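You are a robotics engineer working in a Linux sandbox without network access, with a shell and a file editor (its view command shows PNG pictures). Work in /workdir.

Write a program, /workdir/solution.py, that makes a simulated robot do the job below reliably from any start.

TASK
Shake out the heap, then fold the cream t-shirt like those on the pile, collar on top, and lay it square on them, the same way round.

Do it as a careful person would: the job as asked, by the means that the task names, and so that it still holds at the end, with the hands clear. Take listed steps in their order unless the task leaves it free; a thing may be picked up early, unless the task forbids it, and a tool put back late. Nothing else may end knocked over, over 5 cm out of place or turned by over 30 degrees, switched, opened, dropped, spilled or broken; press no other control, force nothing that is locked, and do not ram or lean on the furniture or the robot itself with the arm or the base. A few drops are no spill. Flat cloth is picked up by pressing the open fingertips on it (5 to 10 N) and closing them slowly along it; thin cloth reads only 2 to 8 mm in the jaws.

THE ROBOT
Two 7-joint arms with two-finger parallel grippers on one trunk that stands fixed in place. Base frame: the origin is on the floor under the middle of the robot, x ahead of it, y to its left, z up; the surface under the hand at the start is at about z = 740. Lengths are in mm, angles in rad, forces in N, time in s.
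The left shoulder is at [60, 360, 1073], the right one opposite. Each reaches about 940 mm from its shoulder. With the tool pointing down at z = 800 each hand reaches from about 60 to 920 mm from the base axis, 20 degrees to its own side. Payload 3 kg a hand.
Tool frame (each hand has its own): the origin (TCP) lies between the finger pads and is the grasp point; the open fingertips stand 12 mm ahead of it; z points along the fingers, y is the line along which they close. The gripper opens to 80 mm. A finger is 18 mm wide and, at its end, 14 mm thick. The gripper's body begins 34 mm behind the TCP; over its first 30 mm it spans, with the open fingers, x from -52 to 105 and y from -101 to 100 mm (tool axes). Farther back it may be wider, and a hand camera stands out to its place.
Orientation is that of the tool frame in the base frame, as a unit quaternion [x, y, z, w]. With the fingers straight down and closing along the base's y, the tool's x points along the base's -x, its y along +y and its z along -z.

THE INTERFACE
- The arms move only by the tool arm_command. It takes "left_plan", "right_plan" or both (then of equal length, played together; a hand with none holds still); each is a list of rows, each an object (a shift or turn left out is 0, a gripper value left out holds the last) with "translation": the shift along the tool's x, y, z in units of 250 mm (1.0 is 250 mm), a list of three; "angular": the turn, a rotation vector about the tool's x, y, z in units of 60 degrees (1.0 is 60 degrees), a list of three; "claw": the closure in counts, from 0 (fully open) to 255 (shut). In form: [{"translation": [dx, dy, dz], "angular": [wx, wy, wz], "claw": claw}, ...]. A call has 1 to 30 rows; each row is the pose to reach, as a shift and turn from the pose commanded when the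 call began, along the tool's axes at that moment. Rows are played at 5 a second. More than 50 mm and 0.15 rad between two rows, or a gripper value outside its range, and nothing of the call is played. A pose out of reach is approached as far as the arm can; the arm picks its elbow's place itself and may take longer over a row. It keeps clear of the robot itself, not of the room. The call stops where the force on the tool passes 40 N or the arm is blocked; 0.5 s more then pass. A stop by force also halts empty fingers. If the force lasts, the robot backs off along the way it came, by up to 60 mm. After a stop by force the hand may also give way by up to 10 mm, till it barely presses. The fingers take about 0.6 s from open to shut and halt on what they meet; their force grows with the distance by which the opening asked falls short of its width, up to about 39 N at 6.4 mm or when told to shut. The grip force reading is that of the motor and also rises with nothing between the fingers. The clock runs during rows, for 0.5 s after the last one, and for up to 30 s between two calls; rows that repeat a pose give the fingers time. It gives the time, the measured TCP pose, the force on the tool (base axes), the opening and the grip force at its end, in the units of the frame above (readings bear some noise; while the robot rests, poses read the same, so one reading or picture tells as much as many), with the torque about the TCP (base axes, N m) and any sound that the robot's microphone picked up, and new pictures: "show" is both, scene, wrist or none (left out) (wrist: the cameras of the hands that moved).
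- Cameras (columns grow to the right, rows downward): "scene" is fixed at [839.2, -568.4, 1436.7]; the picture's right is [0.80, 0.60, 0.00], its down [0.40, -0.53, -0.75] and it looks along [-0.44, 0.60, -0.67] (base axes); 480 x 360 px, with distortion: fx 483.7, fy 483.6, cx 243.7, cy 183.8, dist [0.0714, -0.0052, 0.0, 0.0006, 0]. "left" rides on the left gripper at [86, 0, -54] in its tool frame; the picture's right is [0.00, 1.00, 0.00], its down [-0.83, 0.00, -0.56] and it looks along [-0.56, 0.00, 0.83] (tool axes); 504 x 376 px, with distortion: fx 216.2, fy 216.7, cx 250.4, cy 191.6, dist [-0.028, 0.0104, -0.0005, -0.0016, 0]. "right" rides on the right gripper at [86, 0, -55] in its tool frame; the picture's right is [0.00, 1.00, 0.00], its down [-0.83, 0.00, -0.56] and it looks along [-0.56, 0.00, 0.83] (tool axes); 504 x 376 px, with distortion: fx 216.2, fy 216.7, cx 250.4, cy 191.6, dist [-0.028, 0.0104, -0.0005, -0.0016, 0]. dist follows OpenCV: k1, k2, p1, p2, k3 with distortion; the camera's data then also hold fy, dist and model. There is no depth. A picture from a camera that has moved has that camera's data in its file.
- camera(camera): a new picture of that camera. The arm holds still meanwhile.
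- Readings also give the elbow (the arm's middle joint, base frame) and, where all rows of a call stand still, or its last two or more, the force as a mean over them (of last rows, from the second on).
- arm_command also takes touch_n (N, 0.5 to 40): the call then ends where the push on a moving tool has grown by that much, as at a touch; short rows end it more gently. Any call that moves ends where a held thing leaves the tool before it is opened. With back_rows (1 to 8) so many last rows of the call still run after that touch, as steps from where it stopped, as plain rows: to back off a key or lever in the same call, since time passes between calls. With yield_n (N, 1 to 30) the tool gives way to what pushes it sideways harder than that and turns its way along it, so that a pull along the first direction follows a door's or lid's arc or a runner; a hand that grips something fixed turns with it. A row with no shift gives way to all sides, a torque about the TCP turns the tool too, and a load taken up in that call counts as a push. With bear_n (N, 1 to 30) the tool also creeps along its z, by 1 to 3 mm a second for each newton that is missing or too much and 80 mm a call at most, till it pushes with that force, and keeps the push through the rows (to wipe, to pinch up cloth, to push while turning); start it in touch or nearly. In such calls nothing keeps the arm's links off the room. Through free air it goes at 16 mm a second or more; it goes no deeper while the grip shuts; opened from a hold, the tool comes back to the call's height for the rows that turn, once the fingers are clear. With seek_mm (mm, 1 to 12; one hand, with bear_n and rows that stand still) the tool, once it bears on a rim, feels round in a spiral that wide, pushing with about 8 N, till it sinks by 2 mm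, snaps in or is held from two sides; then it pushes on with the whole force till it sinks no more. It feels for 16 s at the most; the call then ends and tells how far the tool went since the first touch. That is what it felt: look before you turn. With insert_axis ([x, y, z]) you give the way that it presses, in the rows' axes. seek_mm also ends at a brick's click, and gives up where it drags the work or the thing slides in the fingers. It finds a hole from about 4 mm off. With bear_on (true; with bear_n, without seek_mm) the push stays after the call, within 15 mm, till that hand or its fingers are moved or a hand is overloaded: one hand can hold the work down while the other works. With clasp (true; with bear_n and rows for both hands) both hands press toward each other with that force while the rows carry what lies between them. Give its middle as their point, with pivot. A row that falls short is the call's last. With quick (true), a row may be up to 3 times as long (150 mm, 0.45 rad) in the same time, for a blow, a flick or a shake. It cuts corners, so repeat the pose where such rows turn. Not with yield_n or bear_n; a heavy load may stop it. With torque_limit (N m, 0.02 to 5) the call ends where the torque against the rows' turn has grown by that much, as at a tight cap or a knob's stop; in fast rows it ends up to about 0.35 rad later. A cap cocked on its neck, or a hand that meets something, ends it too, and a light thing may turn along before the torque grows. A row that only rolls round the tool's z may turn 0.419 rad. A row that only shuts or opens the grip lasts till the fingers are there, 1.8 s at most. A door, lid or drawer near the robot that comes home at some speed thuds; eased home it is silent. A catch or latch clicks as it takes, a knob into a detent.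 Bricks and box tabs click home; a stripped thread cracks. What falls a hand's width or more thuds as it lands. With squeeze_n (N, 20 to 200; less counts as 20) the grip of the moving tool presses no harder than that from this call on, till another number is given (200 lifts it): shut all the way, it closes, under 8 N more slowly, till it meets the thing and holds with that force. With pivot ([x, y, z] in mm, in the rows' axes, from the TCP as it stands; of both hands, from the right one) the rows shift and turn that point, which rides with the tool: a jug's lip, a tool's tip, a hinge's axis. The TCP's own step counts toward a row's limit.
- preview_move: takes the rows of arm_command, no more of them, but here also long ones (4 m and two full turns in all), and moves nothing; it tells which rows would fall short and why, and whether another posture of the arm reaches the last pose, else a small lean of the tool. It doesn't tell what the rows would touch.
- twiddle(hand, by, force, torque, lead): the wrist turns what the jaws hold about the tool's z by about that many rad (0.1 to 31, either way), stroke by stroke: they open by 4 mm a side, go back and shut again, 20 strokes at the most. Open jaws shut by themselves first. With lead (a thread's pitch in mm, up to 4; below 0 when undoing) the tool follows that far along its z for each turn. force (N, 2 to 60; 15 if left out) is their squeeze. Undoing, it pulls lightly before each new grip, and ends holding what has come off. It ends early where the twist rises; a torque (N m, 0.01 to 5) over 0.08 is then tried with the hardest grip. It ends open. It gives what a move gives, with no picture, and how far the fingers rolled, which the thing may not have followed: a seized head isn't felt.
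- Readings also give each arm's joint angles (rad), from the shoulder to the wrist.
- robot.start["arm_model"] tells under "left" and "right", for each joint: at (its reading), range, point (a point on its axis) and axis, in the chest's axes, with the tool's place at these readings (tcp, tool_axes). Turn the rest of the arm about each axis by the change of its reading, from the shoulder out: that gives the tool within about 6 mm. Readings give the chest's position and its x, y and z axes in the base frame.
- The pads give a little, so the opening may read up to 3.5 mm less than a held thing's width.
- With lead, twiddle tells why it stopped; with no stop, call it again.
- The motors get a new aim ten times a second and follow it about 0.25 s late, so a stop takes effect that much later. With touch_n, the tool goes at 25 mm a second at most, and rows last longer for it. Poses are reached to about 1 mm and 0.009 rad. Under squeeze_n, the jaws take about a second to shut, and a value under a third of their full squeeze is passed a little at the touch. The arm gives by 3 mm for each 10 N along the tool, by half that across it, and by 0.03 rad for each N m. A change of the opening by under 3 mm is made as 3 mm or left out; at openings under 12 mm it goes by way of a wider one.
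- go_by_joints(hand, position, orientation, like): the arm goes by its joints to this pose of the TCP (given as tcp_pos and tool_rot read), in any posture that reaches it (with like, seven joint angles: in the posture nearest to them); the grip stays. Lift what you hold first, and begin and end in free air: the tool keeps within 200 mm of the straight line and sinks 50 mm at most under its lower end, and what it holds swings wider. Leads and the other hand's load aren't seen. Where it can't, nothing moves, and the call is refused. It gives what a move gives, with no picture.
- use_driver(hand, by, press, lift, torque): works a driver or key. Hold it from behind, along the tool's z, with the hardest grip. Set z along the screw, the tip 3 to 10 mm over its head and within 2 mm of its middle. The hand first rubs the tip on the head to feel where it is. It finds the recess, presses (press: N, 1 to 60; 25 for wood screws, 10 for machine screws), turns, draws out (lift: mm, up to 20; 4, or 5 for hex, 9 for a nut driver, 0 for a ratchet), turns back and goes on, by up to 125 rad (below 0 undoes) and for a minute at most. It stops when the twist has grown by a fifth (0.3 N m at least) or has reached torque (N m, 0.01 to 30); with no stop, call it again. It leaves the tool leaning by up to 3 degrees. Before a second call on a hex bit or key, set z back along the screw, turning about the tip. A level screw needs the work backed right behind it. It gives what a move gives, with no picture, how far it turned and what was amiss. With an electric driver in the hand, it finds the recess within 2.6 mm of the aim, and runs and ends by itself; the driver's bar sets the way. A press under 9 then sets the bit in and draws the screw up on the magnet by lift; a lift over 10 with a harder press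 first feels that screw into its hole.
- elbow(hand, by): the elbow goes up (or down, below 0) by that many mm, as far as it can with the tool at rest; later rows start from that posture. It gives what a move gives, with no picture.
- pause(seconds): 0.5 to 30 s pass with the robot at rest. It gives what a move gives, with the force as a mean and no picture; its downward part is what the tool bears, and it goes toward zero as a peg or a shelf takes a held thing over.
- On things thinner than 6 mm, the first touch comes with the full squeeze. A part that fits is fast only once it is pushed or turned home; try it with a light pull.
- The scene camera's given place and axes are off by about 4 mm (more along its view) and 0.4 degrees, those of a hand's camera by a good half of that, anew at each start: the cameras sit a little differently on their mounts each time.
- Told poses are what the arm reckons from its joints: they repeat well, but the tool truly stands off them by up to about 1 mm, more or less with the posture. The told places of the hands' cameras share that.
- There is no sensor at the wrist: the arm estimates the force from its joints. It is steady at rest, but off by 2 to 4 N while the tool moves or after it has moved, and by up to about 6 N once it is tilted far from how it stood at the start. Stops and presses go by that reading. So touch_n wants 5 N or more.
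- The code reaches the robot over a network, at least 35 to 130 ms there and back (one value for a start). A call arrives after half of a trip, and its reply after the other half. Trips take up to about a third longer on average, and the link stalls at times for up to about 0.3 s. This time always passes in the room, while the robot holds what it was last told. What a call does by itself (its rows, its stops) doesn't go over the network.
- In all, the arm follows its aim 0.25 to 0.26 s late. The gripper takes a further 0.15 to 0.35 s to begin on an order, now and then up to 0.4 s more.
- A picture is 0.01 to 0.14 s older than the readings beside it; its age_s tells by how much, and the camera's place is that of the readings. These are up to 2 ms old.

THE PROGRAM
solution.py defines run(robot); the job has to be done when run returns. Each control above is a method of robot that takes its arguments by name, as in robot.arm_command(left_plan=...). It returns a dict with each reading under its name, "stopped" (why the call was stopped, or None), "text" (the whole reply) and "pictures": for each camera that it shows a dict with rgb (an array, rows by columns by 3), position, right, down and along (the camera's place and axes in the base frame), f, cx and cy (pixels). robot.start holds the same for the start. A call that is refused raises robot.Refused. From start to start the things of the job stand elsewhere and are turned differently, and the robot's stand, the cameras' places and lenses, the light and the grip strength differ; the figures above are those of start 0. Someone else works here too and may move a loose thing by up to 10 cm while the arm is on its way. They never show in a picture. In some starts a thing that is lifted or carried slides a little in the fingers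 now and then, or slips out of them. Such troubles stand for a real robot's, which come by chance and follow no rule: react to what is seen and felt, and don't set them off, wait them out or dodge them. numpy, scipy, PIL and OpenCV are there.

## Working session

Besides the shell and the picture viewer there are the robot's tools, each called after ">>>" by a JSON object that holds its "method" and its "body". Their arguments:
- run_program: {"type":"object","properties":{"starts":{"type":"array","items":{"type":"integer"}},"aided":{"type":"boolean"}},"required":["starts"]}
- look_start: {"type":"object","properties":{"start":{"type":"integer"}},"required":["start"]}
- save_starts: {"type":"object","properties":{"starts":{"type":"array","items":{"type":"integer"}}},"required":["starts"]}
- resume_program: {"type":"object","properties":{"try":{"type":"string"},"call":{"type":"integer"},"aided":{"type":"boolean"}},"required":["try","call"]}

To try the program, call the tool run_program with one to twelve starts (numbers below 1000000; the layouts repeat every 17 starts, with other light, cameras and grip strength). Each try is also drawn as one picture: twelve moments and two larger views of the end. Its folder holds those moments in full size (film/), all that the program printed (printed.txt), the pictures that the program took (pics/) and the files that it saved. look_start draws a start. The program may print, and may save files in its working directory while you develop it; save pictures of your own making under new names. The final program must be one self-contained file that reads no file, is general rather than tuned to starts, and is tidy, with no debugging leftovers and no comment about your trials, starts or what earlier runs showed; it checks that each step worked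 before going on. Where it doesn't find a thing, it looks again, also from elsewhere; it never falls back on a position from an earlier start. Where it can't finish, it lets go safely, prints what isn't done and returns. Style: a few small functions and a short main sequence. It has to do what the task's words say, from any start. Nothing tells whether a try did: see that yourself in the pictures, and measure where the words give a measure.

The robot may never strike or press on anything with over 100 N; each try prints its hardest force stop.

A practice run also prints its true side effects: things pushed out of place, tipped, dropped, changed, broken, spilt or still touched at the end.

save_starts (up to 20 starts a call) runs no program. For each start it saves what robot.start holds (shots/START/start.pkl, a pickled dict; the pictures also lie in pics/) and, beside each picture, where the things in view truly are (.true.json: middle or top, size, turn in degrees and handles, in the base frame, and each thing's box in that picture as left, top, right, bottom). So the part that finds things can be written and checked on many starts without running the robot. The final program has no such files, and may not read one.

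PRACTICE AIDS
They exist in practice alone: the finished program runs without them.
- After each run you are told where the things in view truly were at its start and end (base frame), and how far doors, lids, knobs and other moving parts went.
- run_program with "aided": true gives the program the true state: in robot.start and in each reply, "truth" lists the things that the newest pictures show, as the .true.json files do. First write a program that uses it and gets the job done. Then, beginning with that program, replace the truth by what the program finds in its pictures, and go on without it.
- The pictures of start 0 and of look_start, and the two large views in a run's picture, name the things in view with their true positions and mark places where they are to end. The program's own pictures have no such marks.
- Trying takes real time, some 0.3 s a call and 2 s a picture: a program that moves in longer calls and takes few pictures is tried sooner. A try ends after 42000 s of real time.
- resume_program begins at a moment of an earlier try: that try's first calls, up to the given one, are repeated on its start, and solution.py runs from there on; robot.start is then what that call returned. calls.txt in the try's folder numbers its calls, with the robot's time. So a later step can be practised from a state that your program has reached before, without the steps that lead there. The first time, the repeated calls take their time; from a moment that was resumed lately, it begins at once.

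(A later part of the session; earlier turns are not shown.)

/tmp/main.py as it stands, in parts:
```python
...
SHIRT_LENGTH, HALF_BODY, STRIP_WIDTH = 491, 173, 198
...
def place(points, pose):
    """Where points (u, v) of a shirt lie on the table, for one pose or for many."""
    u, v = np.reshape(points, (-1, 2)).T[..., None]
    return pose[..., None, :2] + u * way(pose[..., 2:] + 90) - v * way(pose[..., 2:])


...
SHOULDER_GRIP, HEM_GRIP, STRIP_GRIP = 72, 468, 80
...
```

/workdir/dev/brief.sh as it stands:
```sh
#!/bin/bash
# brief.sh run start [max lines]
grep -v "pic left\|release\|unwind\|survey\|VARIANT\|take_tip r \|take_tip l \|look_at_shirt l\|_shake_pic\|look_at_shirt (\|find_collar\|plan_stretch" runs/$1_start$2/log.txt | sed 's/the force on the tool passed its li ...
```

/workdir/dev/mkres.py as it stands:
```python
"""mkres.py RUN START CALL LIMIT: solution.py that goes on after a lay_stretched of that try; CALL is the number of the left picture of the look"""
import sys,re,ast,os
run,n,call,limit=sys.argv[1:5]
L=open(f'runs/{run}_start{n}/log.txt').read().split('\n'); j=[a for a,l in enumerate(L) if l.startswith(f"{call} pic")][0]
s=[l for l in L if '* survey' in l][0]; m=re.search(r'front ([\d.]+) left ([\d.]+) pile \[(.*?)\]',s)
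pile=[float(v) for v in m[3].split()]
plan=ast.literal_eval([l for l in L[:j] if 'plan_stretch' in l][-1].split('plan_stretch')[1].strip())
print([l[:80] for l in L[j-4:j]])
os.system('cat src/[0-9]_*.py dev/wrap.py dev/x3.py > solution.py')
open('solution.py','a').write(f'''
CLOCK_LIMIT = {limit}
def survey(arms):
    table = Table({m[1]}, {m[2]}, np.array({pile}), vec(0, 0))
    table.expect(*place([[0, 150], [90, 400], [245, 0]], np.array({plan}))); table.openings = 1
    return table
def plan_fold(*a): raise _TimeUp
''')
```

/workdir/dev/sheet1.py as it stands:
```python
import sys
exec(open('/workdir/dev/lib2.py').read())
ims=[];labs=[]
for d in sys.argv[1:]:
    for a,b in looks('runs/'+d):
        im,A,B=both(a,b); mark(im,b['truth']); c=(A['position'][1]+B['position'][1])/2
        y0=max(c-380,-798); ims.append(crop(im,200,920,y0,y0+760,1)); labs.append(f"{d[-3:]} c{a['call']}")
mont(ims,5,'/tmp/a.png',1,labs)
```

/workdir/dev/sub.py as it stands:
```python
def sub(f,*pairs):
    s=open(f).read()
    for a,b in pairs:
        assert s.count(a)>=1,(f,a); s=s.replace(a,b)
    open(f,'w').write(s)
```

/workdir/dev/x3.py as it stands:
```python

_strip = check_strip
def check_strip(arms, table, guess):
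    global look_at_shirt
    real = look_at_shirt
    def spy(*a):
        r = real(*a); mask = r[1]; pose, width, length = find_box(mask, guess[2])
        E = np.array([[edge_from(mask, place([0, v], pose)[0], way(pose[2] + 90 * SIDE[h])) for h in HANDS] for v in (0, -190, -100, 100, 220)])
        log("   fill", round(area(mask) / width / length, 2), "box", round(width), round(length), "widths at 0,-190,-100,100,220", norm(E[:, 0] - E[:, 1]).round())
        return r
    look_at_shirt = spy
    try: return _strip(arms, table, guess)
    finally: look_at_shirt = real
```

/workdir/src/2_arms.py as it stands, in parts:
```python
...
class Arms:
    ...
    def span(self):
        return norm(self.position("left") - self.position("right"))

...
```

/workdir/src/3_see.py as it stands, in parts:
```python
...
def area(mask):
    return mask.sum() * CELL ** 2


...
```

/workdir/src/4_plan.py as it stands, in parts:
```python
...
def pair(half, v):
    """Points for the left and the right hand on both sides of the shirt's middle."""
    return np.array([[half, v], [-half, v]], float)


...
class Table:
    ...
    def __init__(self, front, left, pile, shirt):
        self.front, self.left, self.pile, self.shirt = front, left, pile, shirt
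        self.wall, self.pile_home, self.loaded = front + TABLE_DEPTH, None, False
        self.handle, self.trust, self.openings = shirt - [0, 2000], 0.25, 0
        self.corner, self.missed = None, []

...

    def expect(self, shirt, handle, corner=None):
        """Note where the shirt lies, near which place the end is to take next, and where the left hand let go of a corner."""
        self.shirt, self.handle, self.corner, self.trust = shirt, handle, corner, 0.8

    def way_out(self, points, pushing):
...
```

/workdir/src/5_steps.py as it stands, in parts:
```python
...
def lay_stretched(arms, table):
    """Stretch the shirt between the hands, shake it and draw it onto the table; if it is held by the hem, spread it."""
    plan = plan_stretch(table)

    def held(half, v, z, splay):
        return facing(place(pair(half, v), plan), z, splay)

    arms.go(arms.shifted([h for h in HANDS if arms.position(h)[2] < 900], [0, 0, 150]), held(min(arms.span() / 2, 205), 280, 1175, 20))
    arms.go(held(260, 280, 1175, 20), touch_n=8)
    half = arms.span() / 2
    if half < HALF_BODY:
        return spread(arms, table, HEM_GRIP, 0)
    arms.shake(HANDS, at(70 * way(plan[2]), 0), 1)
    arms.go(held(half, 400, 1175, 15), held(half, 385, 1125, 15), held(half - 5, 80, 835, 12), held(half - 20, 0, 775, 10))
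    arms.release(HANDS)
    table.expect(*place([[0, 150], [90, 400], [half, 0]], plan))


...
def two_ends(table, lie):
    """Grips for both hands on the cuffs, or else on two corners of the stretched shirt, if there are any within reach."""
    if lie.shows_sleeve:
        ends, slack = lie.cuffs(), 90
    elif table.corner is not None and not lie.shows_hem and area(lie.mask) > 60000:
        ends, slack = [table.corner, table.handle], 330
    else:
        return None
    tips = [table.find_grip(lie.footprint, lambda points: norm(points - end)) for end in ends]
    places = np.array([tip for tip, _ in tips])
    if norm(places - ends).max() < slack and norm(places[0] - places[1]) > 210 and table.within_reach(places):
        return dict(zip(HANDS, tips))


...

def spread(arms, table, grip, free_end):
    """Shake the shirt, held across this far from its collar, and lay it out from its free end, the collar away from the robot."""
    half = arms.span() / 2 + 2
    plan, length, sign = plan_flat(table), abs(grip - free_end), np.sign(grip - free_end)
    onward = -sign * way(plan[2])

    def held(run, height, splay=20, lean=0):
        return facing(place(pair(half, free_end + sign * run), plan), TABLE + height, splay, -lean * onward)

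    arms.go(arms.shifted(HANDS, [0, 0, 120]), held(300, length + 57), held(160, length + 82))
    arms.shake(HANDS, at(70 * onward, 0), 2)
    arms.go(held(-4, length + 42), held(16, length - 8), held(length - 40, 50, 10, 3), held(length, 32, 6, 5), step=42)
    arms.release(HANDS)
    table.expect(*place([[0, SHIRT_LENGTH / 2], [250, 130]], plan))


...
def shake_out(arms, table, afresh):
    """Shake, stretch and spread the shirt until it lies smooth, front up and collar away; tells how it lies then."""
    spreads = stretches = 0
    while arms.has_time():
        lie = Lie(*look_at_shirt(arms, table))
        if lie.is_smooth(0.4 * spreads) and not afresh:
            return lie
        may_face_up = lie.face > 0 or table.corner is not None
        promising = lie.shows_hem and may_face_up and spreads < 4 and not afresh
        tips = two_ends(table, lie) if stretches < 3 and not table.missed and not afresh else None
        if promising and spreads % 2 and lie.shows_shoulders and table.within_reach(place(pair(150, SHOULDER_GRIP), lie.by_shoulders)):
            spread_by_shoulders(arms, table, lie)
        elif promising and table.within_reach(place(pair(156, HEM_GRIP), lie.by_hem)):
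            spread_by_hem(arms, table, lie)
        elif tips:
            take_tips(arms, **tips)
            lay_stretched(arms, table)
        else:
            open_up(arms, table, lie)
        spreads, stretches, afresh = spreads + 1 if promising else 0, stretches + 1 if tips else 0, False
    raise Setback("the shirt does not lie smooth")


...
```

>>> {"method": "resume_program", "body": {"try": "030_start264", "call": 79, "aided": true}}

```text
start 264: the program ran to its end; ended at 283 s after 37 calls; force stops 0; side effects: smock is still touched; picture: runs/036_start264/film.png
truly, at the start (base frame, mm): cream t-shirt middle [507.0, 130.0, 773.0], its own corners (two of the hem, then the upper outer ends) [[482.0, 85.0, 775.0], [472.0, 108.0, 741.0], [514.0, 170.0, 741.0], [533.0, 13.0, 751.0]], the middle of its top edge [570.0, 124.0, 742.0], 18% lying open; folded cream t-shirt middle [498.0, -287.0, 771.0], turned -71.0 degrees; folded cream t-shirt middle [506.0, -275.0, 750.0], turned -73.0 degrees; small green olive panel middle [424.0, 607.0, 800.0], turned -90.0 degrees; small blue lily panel middle [494.0, 635.0, 800.0], turned -90.0 degrees; small red jug panel middle [564.0, 663.0, 800.0], turned -90.0 degrees
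truly, at the end (base frame, mm): cream t-shirt middle [666.0, 88.0, 749.0], its own corners (two of the hem, then the upper outer ends) [[467.0, -65.0, 742.0], [725.0, -183.0, 753.0], [580.0, 67.0, 748.0], [578.0, 317.0, 744.0]], the middle of its top edge [752.0, 282.0, 749.0], 57% lying open; folded cream t-shirt middle [506.0, -275.0, 750.0], turned -73.0 degrees; folded cream t-shirt middle [498.0, -287.0, 771.0], turned -71.0 degrees; small blue lily panel middle [494.0, 635.0, 800.0], turned -90.0 degrees
time limit of the harness
```

```bash
cd /workdir; bash dev/brief.sh 036 264 | cut -c1-190; python3 dev/sheet1.py 036_start264
```

```text
3 pic right [[733,302,742],[565,199,742],[664,-164,749],[622,-53,742],[762,-161,742],787.0]
   * find_hem ([1065.5,219.9,21.9],13.5)
   * find_flat ([1025.5,179.9,19.0],24.0)
   * find_tip ([769.0,284.7],-122.2)
   * find_tip ([568.9,187.3],-21.8)
6 [196] take_tips/pinch l [766,281,755] w6.3 g10 f3 r [573,186,755] w4.2 g8 f2 
7 [202] tighten/set_jaws l [767,281,756] w5.6 g24 f2 r [573,186,755] w4.2 g7 f2 
8 [207] lay_stretched l [477,190,1174] w5.5 g24 f2 r [459,-26,1175] w3.8 g6 f2 
9 [209] lay_stretched l [481,226,1174] w5.4 g24 f4 r [456,-60,1175] w3.9 g7 f3 stopped in row 3 (right hand): the force on the tool changed by as much
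   * plan_flat [798.0,10.4,-15.0]
10 [213] lay_stretched/spread l [681,191,1289] w5.3 g24 f2 r [606,-88,1289] w3.9 g6 f4 
11 [216] spread/shake l [682,191,1290] w5.3 g24 f4 r [607,-89,1289] w3.9 g7 f4 
12 [221] lay_stretched/spread l [383,273,772] w5.2 g24 f5 r [309,-8,774] w3.8 g6 f4 
19 pic right [[356,277,752],[364,160,751],[594,-70,747],[607,158,743],[765,57,742],778.0]
   * find_hem ([796.9,361.1,54.7],7.1)
   * find_flat ([756.9,321.1,56.0],24.0)
   * find_tip ([779.6,106.3],177.2)
20 [237] open_up r [450,-300,1121] w78.0 g0 f2 
23 [245] take_tips/pinch l [776,107,755] w5.0 g4 f5 
24 [246] tighten/set_jaws l [776,107,755] w3.8 g24 f5 
25 [250] open_up/shake_by_tip l [548,63,1400] w3.7 g23 f5 r [450,-300,1120] w78.0 g0 f2 
26 [253] shake_by_tip/shake l [548,63,1400] w3.7 g22 f5 
27 [256] open_up/shake_by_tip l [531,259,1070] w3.7 g23 f2 
28 [259] open_up/shake_by_tip r [563,-119,1040] w78.0 g0 f1 
29 pic right [[528,103,742],[494,54,742],[577,220,760],[539,222,858],[538,259,1033],1075.0]
   * find_tip ([506.1,53.6],91.1)
32 [267] take_tips/pinch r [506,58,756] w5.0 g6 f7 
33 [268] tighten/set_jaws r [506,58,757] w3.6 g22 f5 
34 [272] open_up/lay_stretched l [486,269,1175] w3.6 g23 f2 r [453,-103,1173] w3.5 g23 f3 
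35 [276] open_up/lay_stretched l [492,341,1174] w3.6 g23 f1 r [446,-175,1175] w3.5 g22 f1 
36 [278] lay_stretched/shake l [492,343,1175] w3.6 g24 f2 r [447,-176,1174] w3.5 g23 f0 
37 [283] open_up/lay_stretched l [769,297,775] w3.6 g23 f2 r [728,-180,777] w3.5 g22 f1 
!! time limit of the harness
```

View /tmp/a.png

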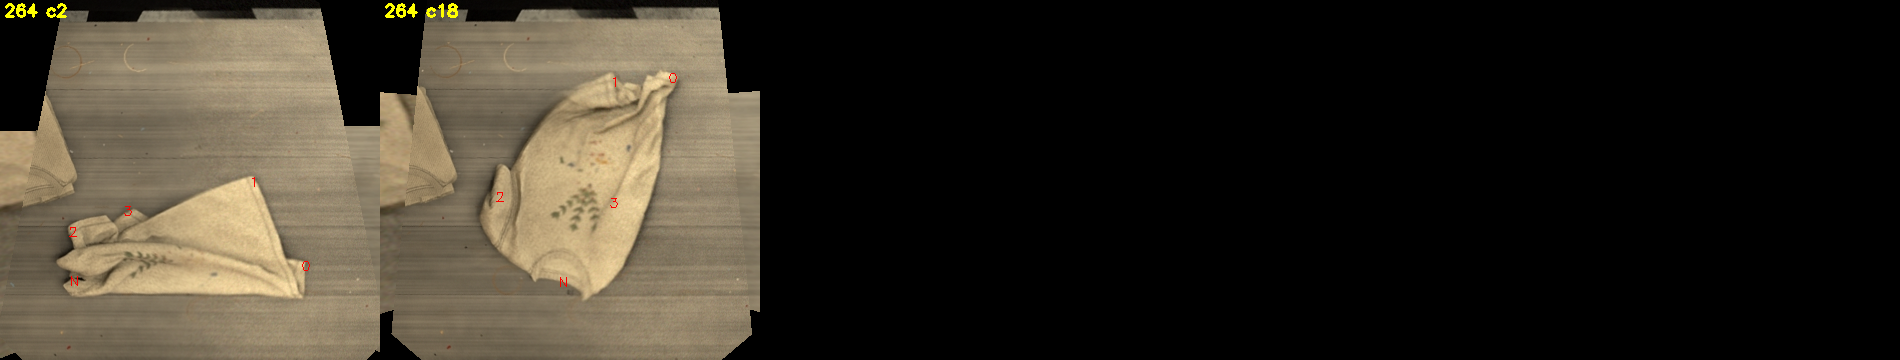

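```bash
cd /workdir; sed -n '/^4 /,/^19 /p' runs/036_start264/log.txt | cut -c1-200; cat runs/036_start264/calls.txt | sed -n 80,100p; ls runs/036_start264/film; cat runs/036_start264/printed.txt
```

```text
4 [191] take_tips/pinch l [768, 286, 768] w52.6 g0 f2 r [569, 186, 766] w51.0 g0 f2 
5 [193] take_tips/pinch l [769, 285, 755] w51.6 g0 f1 r [569, 187, 755] w51.0 g0 f3 
6 [196] take_tips/pinch l [766, 281, 755] w6.3 g10 f3 r [573, 186, 755] w4.2 g8 f2 
7 [202] tighten/set_jaws l [767, 281, 756] w5.6 g24 f2 r [573, 186, 755] w4.2 g7 f2 
   * plan_stretch [748.0, 58.4, -5.0]
8 [207] lay_stretched l [477, 190, 1174] w5.5 g24 f2 r [459, -26, 1175] w3.8 g6 f2 
9 [209] lay_stretched l [481, 226, 1174] w5.4 g24 f4 r [456, -60, 1175] w3.9 g7 f3 stopped in row 3 (right hand): the force on the tool changed by as much as was asked; the commanded pose now lies on 
   * plan_flat [798.0, 10.4, -15.0]
10 [213] lay_stretched/spread l [681, 191, 1289] w5.3 g24 f2 r [606, -88, 1289] w3.9 g6 f4 
11 [216] spread/shake l [682, 191, 1290] w5.3 g24 f4 r [607, -89, 1289] w3.9 g7 f4 
12 [221] lay_stretched/spread l [383, 273, 772] w5.2 g24 f5 r [309, -8, 774] w3.8 g6 f4 
13 [223] release/set_jaws l [384, 275, 773] w32.2 g0 f1 r [308, -10, 774] w31.8 g0 f1 
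14 [224] spread/release l [384, 275, 843] w32.2 g0 f1 r [308, -10, 844] w31.8 g0 f1 
15 [227] look_at_shirt l [541, 264, 1080] w78.1 g0 f1 r [540, -118, 1080] w78.0 g0 f3 
16 [232] look_at_shirt/unwind l [541, 264, 1080] w78.1 g0 f1 
17 [234] look_at_shirt/unwind r [539, -118, 1080] w78.0 g0 f2 
18 pic left
19 pic right [[356, 277, 752], [364, 160, 751], [594, -70, 747], [607, 158, 743], [765, 57, 742], 778.0]
80 184.6 s arm_command
81 184.8 s camera
82 184.9 s camera
83 191.4 s arm_command
84 193.1 s arm_command
85 195.8 s arm_command
86 201.8 s arm_command
87 206.7 s arm_command
88 209.2 s arm_command
89 212.7 s arm_command
90 215.7 s arm_command
91 221.0 s arm_command
92 222.6 s arm_command
93 224.4 s arm_command
94 227.1 s arm_command
95 231.7 s go_by_joints
96 234.1 s go_by_joints
97 234.3 s camera
98 234.4 s camera
99 237.1 s arm_command
100 241.2 s arm_command
00_0s.png
01_26s.png
02_45s.png
03_65s.png
04_83s.png
05_109s.png
06_124s.png
07_151s.png
08_181s.png
09_213s.png
10_250s.png
11_283s.png
time limit of the harness
```

View /workdir/runs/036_start264/film.png

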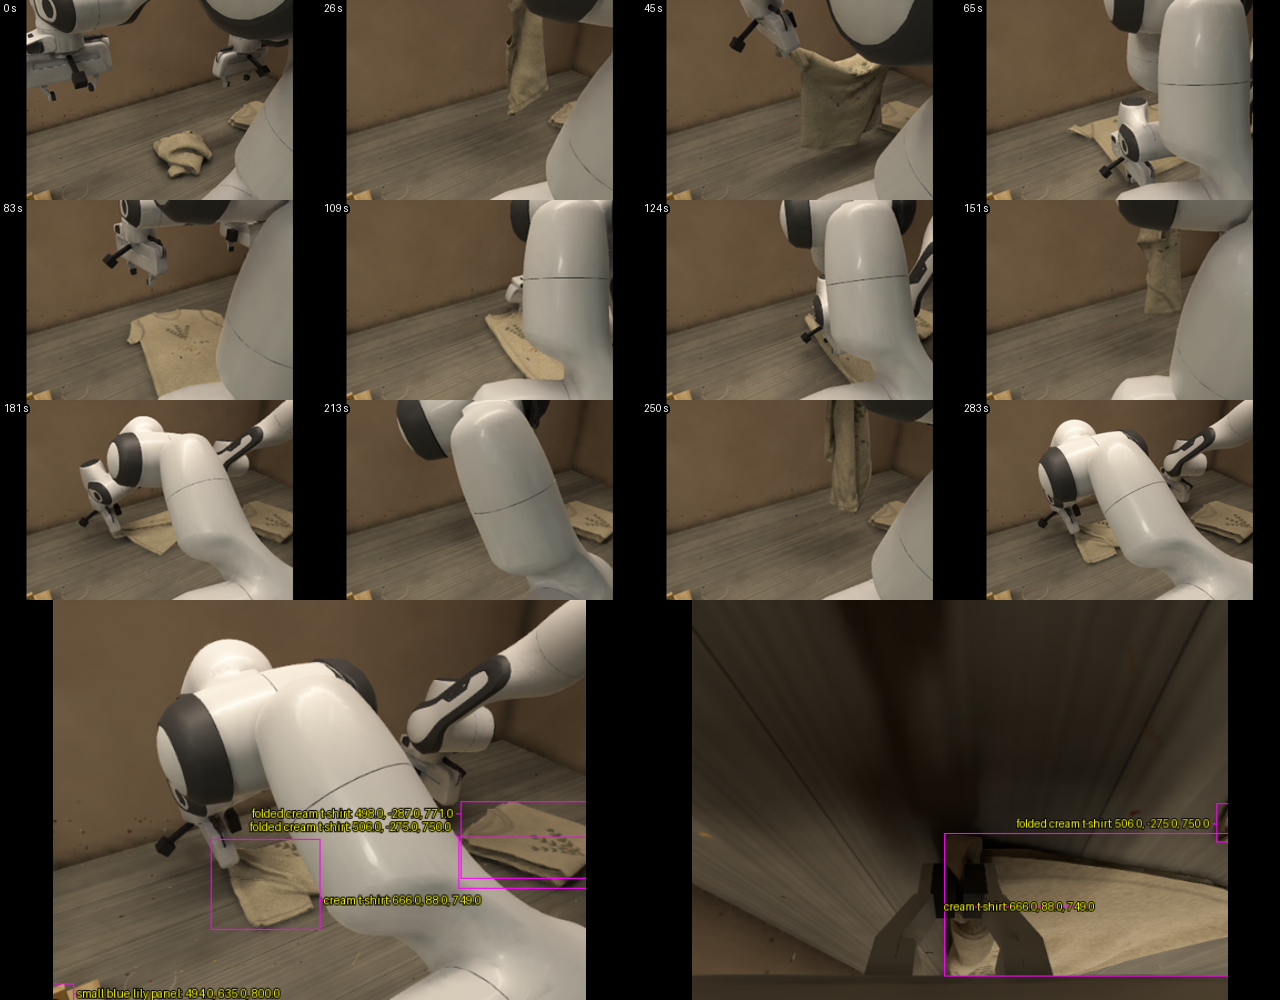

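```bash
cd /workdir; python3 - <<'E'
exec(open('dev/sub.py').read())
sub('src/5_steps.py',
('def spread(arms, table, grip, free_end):','def spread(arms, table, grip, free_end, slack=-2):'),
('half = arms.span() / 2 + 2\n','half = arms.span() / 2 - slack\n'),
('        return spread(arms, table, HEM_GRIP, 0)','        return spread(arms, table, HEM_GRIP, 0, slack=12)'))
E
python3 dev/mkres.py 030 264 81 85
```

```text
['77 [179] open_up/lay_stretched l [769, 293, 777] w4.4 g5 f2 r [727, -174, 774] w', '78 [181] lay_stretched/release l [769, 293, 777] w32.4 g0 f1 r [726, -174, 776] ', '79 [182] lay_stretched/release l [769, 293, 847] w32.4 g0 f2 r [726, -174, 846] ', '80 [185] look_at_shirt l [558, 264, 1080] w77.5 g0 f1 r [561, -116, 1080] w78.1 ']
```

>>> {"method": "resume_program", "body": {"try": "030_start264", "call": 79, "aided": true}}

```text
start 264: the program ran to its end; ended at 270 s after 34 calls; force stops 0; side effects: smock is still touched; picture: runs/037_start264/film.png
truly, at the start (base frame, mm): cream t-shirt middle [507.0, 130.0, 773.0], its own corners (two of the hem, then the upper outer ends) [[482.0, 85.0, 775.0], [472.0, 108.0, 741.0], [514.0, 170.0, 741.0], [533.0, 13.0, 751.0]], the middle of its top edge [570.0, 124.0, 742.0], 18% lying open; folded cream t-shirt middle [498.0, -287.0, 771.0], turned -71.0 degrees; folded cream t-shirt middle [506.0, -275.0, 750.0], turned -73.0 degrees; small green olive panel middle [424.0, 607.0, 800.0], turned -90.0 degrees; small blue lily panel middle [494.0, 635.0, 800.0], turned -90.0 degrees; small red jug panel middle [564.0, 663.0, 800.0], turned -90.0 degrees
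truly, at the end (base frame, mm): cream t-shirt middle [472.0, 78.0, 1134.0], its own corners (two of the hem, then the upper outer ends) [[456.0, -158.0, 1141.0], [446.0, -164.0, 1162.0], [482.0, 52.0, 1005.0], [486.0, 188.0, 1031.0]], the middle of its top edge [495.0, 305.0, 1132.0], 15% lying open; folded cream t-shirt middle [498.0, -287.0, 771.0], turned -71.0 degrees; folded cream t-shirt middle [506.0, -275.0, 750.0], turned -73.0 degrees
time limit of the harness
```

```bash
cd /workdir; bash dev/brief.sh 037 264 | cut -c1-190; python3 dev/sheet1.py 037_start264
```

```text
3 pic right [[733,302,742],[565,199,742],[664,-164,749],[622,-53,742],[762,-161,742],787.0]
   * find_hem ([1066.2,220.6,21.9],13.6)
   * find_flat ([1026.2,180.6,19.0],24.0)
   * find_tip ([769.3,284.6],-122.2)
   * find_tip ([571.0,191.1],-28.1)
6 [196] take_tips/pinch l [767,282,756] w4.8 g7 f1 r [575,189,755] w4.7 g6 f4 
7 [197] tighten/set_jaws l [767,281,756] w4.1 g25 f2 r [575,189,755] w4.0 g24 f3 
8 [202] lay_stretched l [477,188,1174] w4.0 g24 f2 r [461,-25,1174] w3.5 g24 f2 
9 [204] lay_stretched l [480,214,1174] w4.0 g24 f3 r [457,-51,1175] w3.4 g24 f2 stopped in row 2 (right hand): the force on the tool changed by as muc
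   * plan_flat [798.0,10.4,-15.0]
10 [208] lay_stretched/spread l [675,170,1290] w4.0 g24 f2 r [612,-65,1290] w3.4 g24 f3 
11 [211] spread/shake l [675,171,1291] w4.0 g24 f1 r [612,-65,1290] w3.4 g24 f2 
12 [216] lay_stretched/spread l [375,249,773] w4.0 g24 f1 r [317,15,771] w3.4 g24 f1 
19 pic right [[366,263,755],[293,20,750],[610,-76,748],[596,140,741],[774,64,742],777.0]
   * find_hem ([796.4,20.5,-14.9],9.1)
   * find_flat ([784.2,52.4,-11.5],4.0)
   * find_tip ([780.4,116.6],-169.5)
20 [232] open_up r [450,-300,1121] w78.4 g0 f1 
23 [240] take_tips/pinch l [776,116,755] w5.4 g6 f3 
24 [242] tighten/set_jaws l [776,116,756] w4.1 g23 f1 
25 [246] open_up/shake_by_tip l [549,61,1400] w4.0 g22 f5 r [450,-300,1120] w78.4 g0 f2 
26 [248] shake_by_tip/shake l [548,61,1400] w4.0 g22 f4 
27 [252] open_up/shake_by_tip l [530,258,1070] w4.0 g22 f3 
28 [254] open_up/shake_by_tip r [563,-119,1039] w78.4 g0 f2 
29 pic right [[502,62,752],[470,84,741],[559,252,751],[515,225,868],[544,262,1029],1077.0]
   * find_tip ([465.6,71.9],74.7)
32 [262] take_tips/pinch r [467,77,757] w6.2 g15 f10 
33 [266] open_up/lay_stretched l [485,266,1174] w4.0 g22 f2 r [453,-100,1170] w5.9 g16 f1 
34 [270] open_up/lay_stretched l [491,340,1175] w4.0 g22 f6 r [446,-174,1175] w5.8 g15 f5 
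!! time limit of the harness
```

View /tmp/a.png

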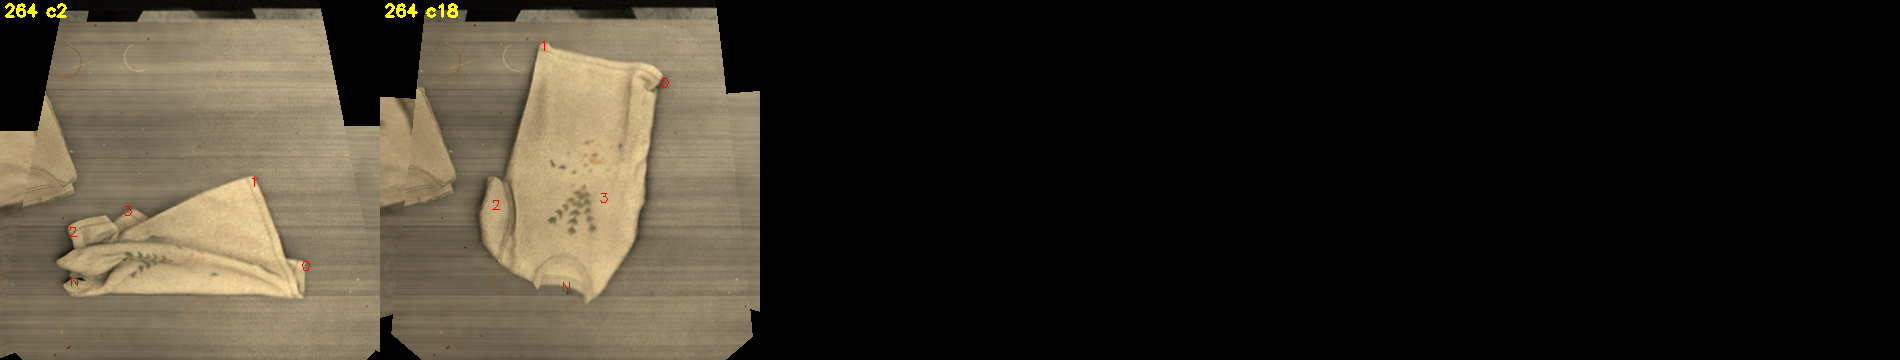

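```bash
cd /workdir; python3 - <<'E'
exec(open('dev/sub.py').read())
sub('src/4_plan.py',
('self.corner, self.missed = None, []','self.ends, self.missed = None, []'),
('''    def expect(self, shirt, handle, corner=None):
        """Note where the shirt lies, near which place the end is to take next, and where the left hand let go of a corner."""
        self.shirt, self.handle, self.corner, self.trust = shirt, handle, corner, 0.8
''','''    def expect(self, shirt, handle, ends=None):
        """Note where the shirt lies, and about where there is an end for the left hand alone, or one for each hand."""
        self.shirt, self.handle, self.ends, self.trust = shirt, handle, ends, 0.8
'''))
sub('src/5_steps.py',
('''    table.expect(*place([[0, 150], [90, 400], [half, 0]], plan))
''','''    shirt, *ends = place([[0, 150], [half, 0], [90, 400]], plan)
    table.expect(shirt, ends[1 - table.openings % 2], ends)
'''),
('''    table.expect(*place([[0, SHIRT_LENGTH / 2], [250, 130]], plan))
''','''    shirt, *ends = place([[0, SHIRT_LENGTH / 2], *pair(HALF_BODY, SHIRT_LENGTH)], plan)
    table.expect(shirt, ends[0], ends)
'''),
('''    elif table.corner is not None and not lie.shows_hem and area(lie.mask) > 60000:
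        ends, slack = [table.corner, table.handle], 330
''','''    elif table.ends and not lie.shows_hem and area(lie.mask) > 60000:
        ends, slack = table.ends, 330
'''),
('may_face_up = lie.face > 0 or table.corner is not None','may_face_up = lie.face > 0 or not (spreads or lie.shows_shoulders)'))
sub('dev/mkres.py',("table.expect(*place([[0, 150], [90, 400], [245, 0]], np.array({plan})))","shirt, *ends = place([[0, 150], [245, 0], [90, 400]], np.array({plan})); table.expect(shirt, ends[0], ends)"))
E
sed -n '/^def two_ends/,/^def hem_edge/p;/^def shake_out/,/^# ----/p' src/5_steps.py; DIAG=1 TWICE=1 bash dev/all.sh dev/x3.py | grep -v "lies folded\|margin"; BADSTACK=1 bash dev/all.sh dev/x3.py | grep -v "lies folded\|margin" | head -50
```

```text
def two_ends(table, lie):
    """Grips for both hands on the cuffs, or else on two corners of the stretched shirt, if there are any within reach."""
    if lie.shows_sleeve:
        ends, slack = lie.cuffs(), 90
    elif table.ends and not lie.shows_hem and area(lie.mask) > 60000:
        ends, slack = table.ends, 330
    else:
        return None
    tips = [table.find_grip(lie.footprint, lambda points: norm(points - end)) for end in ends]
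    places = np.array([tip for tip, _ in tips])
    if norm(places - ends).max() < slack and norm(places[0] - places[1]) > 210 and table.within_reach(places):
        return dict(zip(HANDS, tips))


def hem_edge(mask, pose, side):
def shake_out(arms, table, afresh):
    """Shake, stretch and spread the shirt until it lies smooth, front up and collar away; tells how it lies then."""
    spreads = stretches = 0
    while arms.has_time():
        lie = Lie(*look_at_shirt(arms, table))
        if lie.is_smooth(0.4 * spreads) and not afresh:
            return lie
        may_face_up = lie.face > 0 or not (spreads or lie.shows_shoulders)
        promising = lie.shows_hem and may_face_up and spreads < 4 and not afresh
        tips = two_ends(table, lie) if stretches < 3 and not table.missed and not afresh else None
        if promising and spreads % 2 and lie.shows_shoulders and table.within_reach(place(pair(150, SHOULDER_GRIP), lie.by_shoulders)):
            spread_by_shoulders(arms, table, lie)
        elif promising and table.within_reach(place(pair(156, HEM_GRIP), lie.by_hem)):
            spread_by_hem(arms, table, lie)
        elif tips:
            take_tips(arms, **tips)
            lay_stretched(arms, table)
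        else:
            open_up(arms, table, lie)
        spreads, stretches, afresh = spreads + 1 if promising else 0, stretches + 1 if tips else 0, False
    raise Setback("the shirt does not lie smooth")


# ---------------------------------------------------------------- folding
start 0: 203s 101 calls
start 1: 197s 100 calls
start 2: 170s 86 calls
start 3: 216s 111 calls
start 4: 167s 84 calls
start 5: 205s 100 calls
start 6: 172s 86 calls
start 7: 169s 85 calls
start 8: 218s 110 calls
start 9: 168s 85 calls
start 10: 175s 84 calls
start 11: 170s 86 calls
start 12: 201s 101 calls
start 13: 166s 85 calls
start 14: 169s 85 calls
start 15: 169s 85 calls
start 16: 199s 101 calls
Setback: the shirt does not lie square on the pile
start 0: 329s 160 calls
Setback: the shirt does not lie square on the pile
start 1: 320s 160 calls
Setback: the shirt does not lie square on the pile
start 2: 267s 134 calls
Setback: the shirt does not lie square on the pile
start 3: 345s 172 calls
Setback: the shirt does not lie square on the pile
start 4: 259s 130 calls
Setback: the shirt does not lie square on the pile
start 5: 336s 160 calls
Setback: the shirt does not lie square on the pile
start 6: 272s 135 calls
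Setback: the shirt does not lie square on the pile
start 7: 261s 132 calls
Setback: the shirt does not lie square on the pile
start 8: 363s 180 calls
Setback: the shirt does not lie square on the pile
start 9: 266s 133 calls
Setback: the shirt does not lie square on the pile
start 10: 278s 131 calls
  start 10 call 44 t=95 fold_sides: arms gap 17 at L[ 746.  254. 1111.] R[ 317.  178. 1111.]
  start 10 call 114 t=243 fold_sides: arms gap 17 at L[ 745.  254. 1111.] R[ 318.  178. 1111.]
Setback: the shirt does not lie square on the pile
start 11: 271s 135 calls
Setback: the shirt does not lie square on the pile
start 12: 326s 160 calls
Setback: the shirt does not lie square on the pile
start 13: 260s 134 calls
Setback: the shirt does not lie square on the pile
start 14: 267s 133 calls
Setback: the shirt does not lie square on the pile
start 15: 262s 132 calls
Setback: the shirt does not lie square on the pile
start 16: 321s 160 calls
```

```bash
cd /workdir; cp -r src dev/src_v6; cat src/[0-9]_*.py dev/wrap.py dev/x3.py > solution.py; echo "CLOCK_LIMIT = 520" >> solution.py; python3 -m py_compile solution.py
```

```text
(no output)
```

>>> {"method": "run_program", "body": {"starts": [272,274,275,277,279,280,281,282,283,285,287,288], "aided": true}}

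```text
start 272: the program ran to its end; ended at 194 s after 80 calls; force stops 0; side effects: none; picture: runs/038_start272/film.png
truly, at the start (base frame, mm): cream t-shirt middle [598.0, -162.0, 773.0], its own corners (two of the hem, then the upper outer ends) [[569.0, -204.0, 775.0], [561.0, -180.0, 741.0], [608.0, -122.0, 741.0], [614.0, -281.0, 751.0]], the middle of its top edge [661.0, -173.0, 742.0], 17% lying open; small green olive panel middle [524.0, 257.0, 800.0], turned -90.0 degrees; small blue lily panel middle [594.0, 285.0, 800.0], turned -90.0 degrees; small red jug panel middle [664.0, 313.0, 800.0], turned -90.0 degrees; folded cream t-shirt middle [543.0, -515.0, 771.0], turned -81.0 degrees; folded cream t-shirt middle [555.0, -504.0, 750.0], turned -84.0 degrees; brass finial nut middle [434.0, 260.0, 754.0], turned 90.0 degrees; brass finial nut middle [434.0, 325.0, 754.0], turned 90.0 degrees
truly, at the end (base frame, mm): cream t-shirt middle [529.0, -517.0, 796.0], its own corners (two of the hem, then the upper outer ends) [[624.0, -455.0, 798.0], [641.0, -536.0, 792.0], [576.0, -502.0, 786.0], [585.0, -544.0, 804.0]], the middle of its top edge [646.0, -490.0, 786.0], 27% lying open; folded cream t-shirt middle [536.0, -512.0, 771.0], turned -79.0 degrees; folded cream t-shirt middle [548.0, -508.0, 750.0], turned -82.0 degrees; small green olive panel middle [524.0, 257.0, 800.0], turned -90.0 degrees; small blue lily panel middle [594.0, 285.0, 800.0], turned -90.0 degrees; small red jug panel middle [664.0, 313.0, 800.0], turned -90.0 degrees
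The shirt lies folded on the pile.

start 274: the program ran to its end; ended at 155 s after 65 calls; force stops 0; side effects: none; picture: runs/038_start274/film.png
truly, at the start (base frame, mm): cream t-shirt middle [604.0, 213.0, 773.0], its own corners (two of the hem, then the upper outer ends) [[599.0, 162.0, 775.0], [580.0, 179.0, 741.0], [594.0, 253.0, 741.0], [675.0, 117.0, 751.0]], the middle of its top edge [664.0, 234.0, 742.0], 17% lying open; folded cream t-shirt middle [531.0, -205.0, 771.0], turned -100.0 degrees; folded cream t-shirt middle [540.0, -210.0, 750.0], turned -102.0 degrees; small green olive panel middle [474.0, 657.0, 800.0], turned -90.0 degrees; small blue lily panel middle [544.0, 685.0, 800.0], turned -90.0 degrees; brass finial nut middle [384.0, 660.0, 754.0], turned 90.0 degrees
truly, at the end (base frame, mm): cream t-shirt middle [526.0, -202.0, 796.0], its own corners (two of the hem, then the upper outer ends) [[637.0, -187.0, 787.0], [613.0, -265.0, 790.0], [590.0, -167.0, 811.0], [573.0, -243.0, 795.0]], the middle of its top edge [646.0, -222.0, 783.0], 27% lying open; folded cream t-shirt middle [531.0, -205.0, 771.0], turned -100.0 degrees; folded cream t-shirt middle [540.0, -210.0, 750.0], turned -102.0 degrees
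The shirt lies folded on the pile.

start 275: the program ran to its end; ended at 412 s after 179 calls; force stops 0; side effects: none; picture: runs/038_start275/film.png
truly, at the start (base frame, mm): cream t-shirt middle [589.0, -283.0, 773.0], its own corners (two of the hem, then the upper outer ends) [[555.0, -322.0, 775.0], [550.0, -297.0, 741.0], [604.0, -245.0, 741.0], [590.0, -403.0, 751.0]], the middle of its top edge [649.0, -301.0, 742.0], 17% lying open; folded cream t-shirt middle [481.0, -605.0, 771.0], turned -97.0 degrees; folded cream t-shirt middle [491.0, -608.0, 750.0], turned -99.0 degrees; small green olive panel middle [474.0, 207.0, 800.0], turned -90.0 degrees; small blue lily panel middle [544.0, 235.0, 800.0], turned -90.0 degrees; small red jug panel middle [614.0, 263.0, 800.0], turned -90.0 degrees; brass finial nut middle [384.0, 210.0, 754.0], turned 90.0 degrees
truly, at the end (base frame, mm): cream t-shirt middle [466.0, -606.0, 797.0], its own corners (two of the hem, then the upper outer ends) [[569.0, -582.0, 792.0], [556.0, -675.0, 799.0], [493.0, -617.0, 786.0], [526.0, -644.0, 797.0]], the middle of its top edge [586.0, -629.0, 783.0], 27% lying open; folded cream t-shirt middle [478.0, -601.0, 771.0], turned -97.0 degrees; folded cream t-shirt middle [485.0, -613.0, 750.0], turned -100.0 degrees; small green olive panel middle [474.0, 207.0, 800.0], turned -90.0 degrees; small blue lily panel middle [544.0, 235.0, 800.0], turned -90.0 degrees; small red jug panel middle [614.0, 263.0, 800.0], turned -90.0 degrees; brass finial nut middle [384.0, 275.0, 754.0], turned 90.0 degrees; brass finial nut middle [384.0, 210.0, 754.0], turned 90.0 degrees; green marble plinth middle [519.0, 490.0, 823.0], turned -90.0 degrees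; gilt cornice middle [419.0, 490.0, 748.0], turned -90.0 degrees
The shirt lies folded on the pile.

start 277: the program ran to its end; ended at 246 s after 101 calls; force stops 0; side effects: none; picture: runs/038_start277/film.png
truly, at the start (base frame, mm): cream t-shirt middle [598.0, -161.0, 773.0], its own corners (two of the hem, then the upper outer ends) [[583.0, -211.0, 775.0], [569.0, -191.0, 741.0], [595.0, -121.0, 741.0], [650.0, -269.0, 751.0]], the middle of its top edge [660.0, -152.0, 742.0], 18% lying open; small blue lily panel middle [544.0, 335.0, 800.0], turned -90.0 degrees; small green olive panel middle [474.0, 307.0, 800.0], turned -90.0 degrees; small red jug panel middle [614.0, 363.0, 800.0], turned -90.0 degrees; folded cream t-shirt middle [647.0, -552.0, 771.0], turned -120.0 degrees; folded cream t-shirt middle [657.0, -549.0, 750.0], turned -123.0 degrees
truly, at the end (base frame, mm): cream t-shirt middle [636.0, -534.0, 795.0], its own corners (two of the hem, then the upper outer ends) [[733.0, -552.0, 803.0], [685.0, -629.0, 807.0], [676.0, -572.0, 790.0], [684.0, -587.0, 798.0]], the middle of its top edge [742.0, -591.0, 783.0], 29% lying open; folded cream t-shirt middle [638.0, -544.0, 771.0], turned -120.0 degrees; small green olive panel middle [474.0, 307.0, 800.0], turned -90.0 degrees; folded cream t-shirt middle [643.0, -547.0, 750.0], turned -123.0 degrees; small blue lily panel middle [544.0, 335.0, 800.0], turned -90.0 degrees; small red jug panel middle [614.0, 363.0, 800.0], turned -90.0 degrees; brass finial nut middle [384.0, 310.0, 754.0], turned 90.0 degrees
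The shirt lies folded on the pile.

start 279: the program ran to its end; ended at 196 s after 78 calls; force stops 0; side effects: none; picture: runs/038_start279/film.png
truly, at the start (base frame, mm): cream t-shirt middle [585.0, 279.0, 773.0], its own corners (two of the hem, then the upper outer ends) [[545.0, 246.0, 775.0], [544.0, 271.0, 741.0], [605.0, 314.0, 741.0], [567.0, 160.0, 751.0]], the middle of its top edge [642.0, 252.0, 742.0], 18% lying open; folded cream t-shirt middle [482.0, -125.0, 771.0], turned -111.0 degrees; small green olive panel middle [424.0, 707.0, 800.0], turned -90.0 degrees; folded cream t-shirt middle [492.0, -123.0, 750.0], turned -114.0 degrees; small blue lily panel middle [494.0, 735.0, 800.0], turned -90.0 degrees; brass finial nut middle [334.0, 710.0, 754.0], turned 90.0 degrees; small red jug panel middle [564.0, 763.0, 800.0], turned -90.0 degrees
truly, at the end (base frame, mm): cream t-shirt middle [477.0, -123.0, 796.0], its own corners (two of the hem, then the upper outer ends) [[598.0, -124.0, 786.0], [548.0, -239.0, 789.0], [541.0, -98.0, 804.0], [518.0, -146.0, 792.0]], the middle of its top edge [586.0, -173.0, 783.0], 27% lying open; folded cream t-shirt middle [482.0, -125.0, 771.0], turned -111.0 degrees; folded cream t-shirt middle [492.0, -123.0, 750.0], turned -114.0 degrees
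The shirt lies folded on the pile.

start 280: the program ran to its end; ended at 521 s after 219 calls; force stops 0; side effects: smock is still touched; picture: runs/038_start280/film.png
truly, at the start (base frame, mm): cream t-shirt middle [591.0, -298.0, 773.0], its own corners (two of the hem, then the upper outer ends) [[575.0, -347.0, 775.0], [561.0, -327.0, 741.0], [589.0, -257.0, 741.0], [640.0, -407.0, 751.0]], the middle of its top edge [654.0, -291.0, 742.0], 17% lying open; small green olive panel middle [524.0, 157.0, 800.0], turned -90.0 degrees; small blue lily panel middle [594.0, 185.0, 800.0], turned -90.0 degrees; brass finial nut middle [434.0, 160.0, 754.0], turned 90.0 degrees; folded cream t-shirt middle [623.0, -598.0, 771.0], turned -58.0 degrees; small red jug panel middle [664.0, 213.0, 800.0], turned -90.0 degrees; folded cream t-shirt middle [628.0, -589.0, 750.0], turned -61.0 degrees; brass finial nut middle [434.0, 225.0, 754.0], turned 90.0 degrees
truly, at the end (base frame, mm): cream t-shirt middle [691.0, -198.0, 753.0], its own corners (two of the hem, then the upper outer ends) [[533.0, -438.0, 742.0], [764.0, -424.0, 764.0], [729.0, -54.0, 758.0], [581.0, -77.0, 741.0]], the middle of its top edge [792.0, -69.0, 774.0], 54% lying open; folded cream t-shirt middle [628.0, -589.0, 750.0], turned -61.0 degrees; folded cream t-shirt middle [623.0, -598.0, 771.0], turned -58.0 degrees; brass finial nut middle [434.0, 225.0, 754.0], turned 90.0 degrees
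Setback: a hand does not hold the shirt
Setback: a hand does not hold the shirt
time limit of the harness

start 281: the program ran to its end; ended at 147 s after 63 calls; force stops 0; side effects: none; picture: runs/038_start281/film.png
truly, at the start (base frame, mm): cream t-shirt middle [507.0, 130.0, 773.0], its own corners (two of the hem, then the upper outer ends) [[482.0, 85.0, 775.0], [472.0, 108.0, 741.0], [514.0, 170.0, 741.0], [533.0, 13.0, 751.0]], the middle of its top edge [570.0, 124.0, 742.0], 18% lying open; small green olive panel middle [424.0, 607.0, 800.0], turned -90.0 degrees; small blue lily panel middle [494.0, 635.0, 800.0], turned -90.0 degrees; small red jug panel middle [564.0, 663.0, 800.0], turned -90.0 degrees; folded cream t-shirt middle [498.0, -287.0, 771.0], turned -71.0 degrees; folded cream t-shirt middle [506.0, -275.0, 750.0], turned -73.0 degrees
truly, at the end (base frame, mm): cream t-shirt middle [493.0, -296.0, 796.0], its own corners (two of the hem, then the upper outer ends) [[583.0, -227.0, 798.0], [616.0, -315.0, 787.0], [545.0, -242.0, 811.0], [539.0, -295.0, 791.0]], the middle of its top edge [604.0, -249.0, 790.0], 27% lying open; folded cream t-shirt middle [498.0, -287.0, 771.0], turned -71.0 degrees; folded cream t-shirt middle [506.0, -275.0, 750.0], turned -73.0 degrees
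The shirt lies folded on the pile.

start 282: the program ran to its end; ended at 203 s after 80 calls; force stops 0; side effects: none; picture: runs/038_start282/film.png
truly, at the start (base frame, mm): cream t-shirt middle [544.0, 329.0, 773.0], its own corners (two of the hem, then the upper outer ends) [[525.0, 281.0, 775.0], [512.0, 302.0, 741.0], [544.0, 370.0, 741.0], [586.0, 217.0, 751.0]], the middle of its top edge [607.0, 333.0, 742.0], 18% lying open; folded cream t-shirt middle [598.0, -57.0, 771.0], turned -69.0 degrees; folded cream t-shirt middle [606.0, -46.0, 750.0], turned -71.0 degrees; small green olive panel middle [424.0, 707.0, 800.0], turned -90.0 degrees; small blue lily panel middle [494.0, 735.0, 800.0], turned -90.0 degrees; brass finial nut middle [334.0, 710.0, 754.0], turned 90.0 degrees; small red jug panel middle [564.0, 763.0, 800.0], turned -90.0 degrees; brass finial nut middle [334.0, 775.0, 754.0], turned 90.0 degrees
truly, at the end (base frame, mm): cream t-shirt middle [568.0, -54.0, 793.0], its own corners (two of the hem, then the upper outer ends) [[654.0, 30.0, 788.0], [698.0, -70.0, 790.0], [613.0, -9.0, 798.0], [621.0, -62.0, 787.0]], the middle of its top edge [678.0, -7.0, 785.0], 29% lying open; folded cream t-shirt middle [598.0, -57.0, 771.0], turned -69.0 degrees; folded cream t-shirt middle [606.0, -46.0, 750.0], turned -71.0 degrees
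The shirt lies folded on the pile.

start 283: the program ran to its end; ended at 222 s after 98 calls; force stops 0; side effects: none; picture: runs/038_start283/film.png
truly, at the start (base frame, mm): cream t-shirt middle [557.0, 62.0, 773.0], its own corners (two of the hem, then the upper outer ends) [[523.0, 23.0, 775.0], [518.0, 48.0, 741.0], [572.0, 100.0, 741.0], [558.0, -58.0, 751.0]], the middle of its top edge [617.0, 43.0, 742.0], 18% lying open; folded cream t-shirt middle [592.0, -210.0, 771.0], turned -74.0 degrees; folded cream t-shirt middle [602.0, -197.0, 750.0], turned -76.0 degrees; small green olive panel middle [424.0, 557.0, 800.0], turned -90.0 degrees; small blue lily panel middle [494.0, 585.0, 800.0], turned -90.0 degrees; small red jug panel middle [564.0, 613.0, 800.0], turned -90.0 degrees; brass finial nut middle [334.0, 560.0, 754.0], turned 90.0 degrees
truly, at the end (base frame, mm): cream t-shirt middle [586.0, -209.0, 795.0], its own corners (two of the hem, then the upper outer ends) [[678.0, -145.0, 790.0], [682.0, -228.0, 803.0], [627.0, -175.0, 800.0], [632.0, -199.0, 787.0]], the middle of its top edge [707.0, -179.0, 783.0], 28% lying open; folded cream t-shirt middle [592.0, -210.0, 771.0], turned -74.0 degrees; folded cream t-shirt middle [602.0, -197.0, 750.0], turned -76.0 degrees; small green olive panel middle [424.0, 557.0, 800.0], turned -90.0 degrees; small blue lily panel middle [494.0, 585.0, 800.0], turned -90.0 degrees
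The shirt lies folded on the pile.

start 285: the program ran to its end; ended at 154 s after 64 calls; force stops 0; side effects: none; picture: runs/038_start285/film.png
truly, at the start (base frame, mm): cream t-shirt middle [559.0, 141.0, 773.0], its own corners (two of the hem, then the upper outer ends) [[535.0, 95.0, 775.0], [524.0, 118.0, 741.0], [564.0, 181.0, 741.0], [588.0, 24.0, 751.0]], the middle of its top edge [622.0, 137.0, 742.0], 18% lying open; folded cream t-shirt middle [419.0, -190.0, 771.0], turned -108.0 degrees; folded cream t-shirt middle [428.0, -190.0, 750.0], turned -110.0 degrees; small green olive panel middle [424.0, 557.0, 800.0], turned -90.0 degrees; small blue lily panel middle [494.0, 585.0, 800.0], turned -90.0 degrees; small red jug panel middle [564.0, 613.0, 800.0], turned -90.0 degrees; brass finial nut middle [334.0, 560.0, 754.0], turned 90.0 degrees
truly, at the end (base frame, mm): cream t-shirt middle [405.0, -197.0, 796.0], its own corners (two of the hem, then the upper outer ends) [[518.0, -201.0, 787.0], [488.0, -285.0, 787.0], [471.0, -173.0, 806.0], [447.0, -222.0, 786.0]], the middle of its top edge [521.0, -238.0, 784.0], 27% lying open; folded cream t-shirt middle [419.0, -190.0, 771.0], turned -108.0 degrees; folded cream t-shirt middle [428.0, -190.0, 750.0], turned -110.0 degrees
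The shirt lies folded on the pile.

start 287: the program ran to its end; ended at 155 s after 67 calls; force stops 0; side effects: none; picture: runs/038_start287/film.png
truly, at the start (base frame, mm): cream t-shirt middle [565.0, 250.0, 773.0], its own corners (two of the hem, then the upper outer ends) [[545.0, 203.0, 775.0], [532.0, 225.0, 741.0], [567.0, 291.0, 741.0], [604.0, 137.0, 751.0]], the middle of its top edge [628.0, 252.0, 742.0], 18% lying open; folded cream t-shirt middle [552.0, -162.0, 771.0], turned -105.0 degrees; folded cream t-shirt middle [562.0, -162.0, 750.0], turned -108.0 degrees; small green olive panel middle [424.0, 657.0, 800.0], turned -90.0 degrees; brass finial nut middle [334.0, 660.0, 754.0], turned 90.0 degrees; small blue lily panel middle [494.0, 685.0, 800.0], turned -90.0 degrees
truly, at the end (base frame, mm): cream t-shirt middle [545.0, -160.0, 795.0], its own corners (two of the hem, then the upper outer ends) [[640.0, -156.0, 806.0], [622.0, -248.0, 788.0], [609.0, -129.0, 803.0], [576.0, -176.0, 786.0]], the middle of its top edge [671.0, -174.0, 781.0], 29% lying open; folded cream t-shirt middle [552.0, -162.0, 771.0], turned -105.0 degrees; folded cream t-shirt middle [562.0, -162.0, 750.0], turned -108.0 degrees
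The shirt lies folded on the pile.

start 288: the program ran to its end; ended at 182 s after 78 calls; force stops 0; side effects: none; picture: runs/038_start288/film.png
truly, at the start (base frame, mm): cream t-shirt middle [524.0, -61.0, 773.0], its own corners (two of the hem, then the upper outer ends) [[492.0, -102.0, 775.0], [486.0, -77.0, 741.0], [537.0, -23.0, 741.0], [531.0, -181.0, 751.0]], the middle of its top edge [586.0, -77.0, 742.0], 18% lying open; folded cream t-shirt middle [498.0, -436.0, 771.0], turned -104.0 degrees; folded cream t-shirt middle [508.0, -438.0, 750.0], turned -107.0 degrees; small green olive panel middle [424.0, 357.0, 800.0], turned -90.0 degrees; small blue lily panel middle [494.0, 385.0, 800.0], turned -90.0 degrees; small red jug panel middle [564.0, 413.0, 800.0], turned -90.0 degrees
truly, at the end (base frame, mm): cream t-shirt middle [487.0, -427.0, 794.0], its own corners (two of the hem, then the upper outer ends) [[601.0, -433.0, 791.0], [574.0, -505.0, 787.0], [529.0, -431.0, 793.0], [527.0, -469.0, 808.0]], the middle of its top edge [600.0, -463.0, 786.0], 28% lying open; folded cream t-shirt middle [492.0, -430.0, 771.0], turned -107.0 degrees; small green olive panel middle [424.0, 357.0, 800.0], turned -90.0 degrees; folded cream t-shirt middle [501.0, -435.0, 750.0], turned -110.0 degrees; small blue lily panel middle [494.0, 385.0, 800.0], turned -90.0 degrees; small red jug panel middle [564.0, 413.0, 800.0], turned -90.0 degrees; brass finial nut middle [334.0, 360.0, 754.0], turned 90.0 degrees; brass finial nut middle [334.0, 425.0, 754.0], turned 90.0 degrees
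The shirt lies folded on the pile.
```

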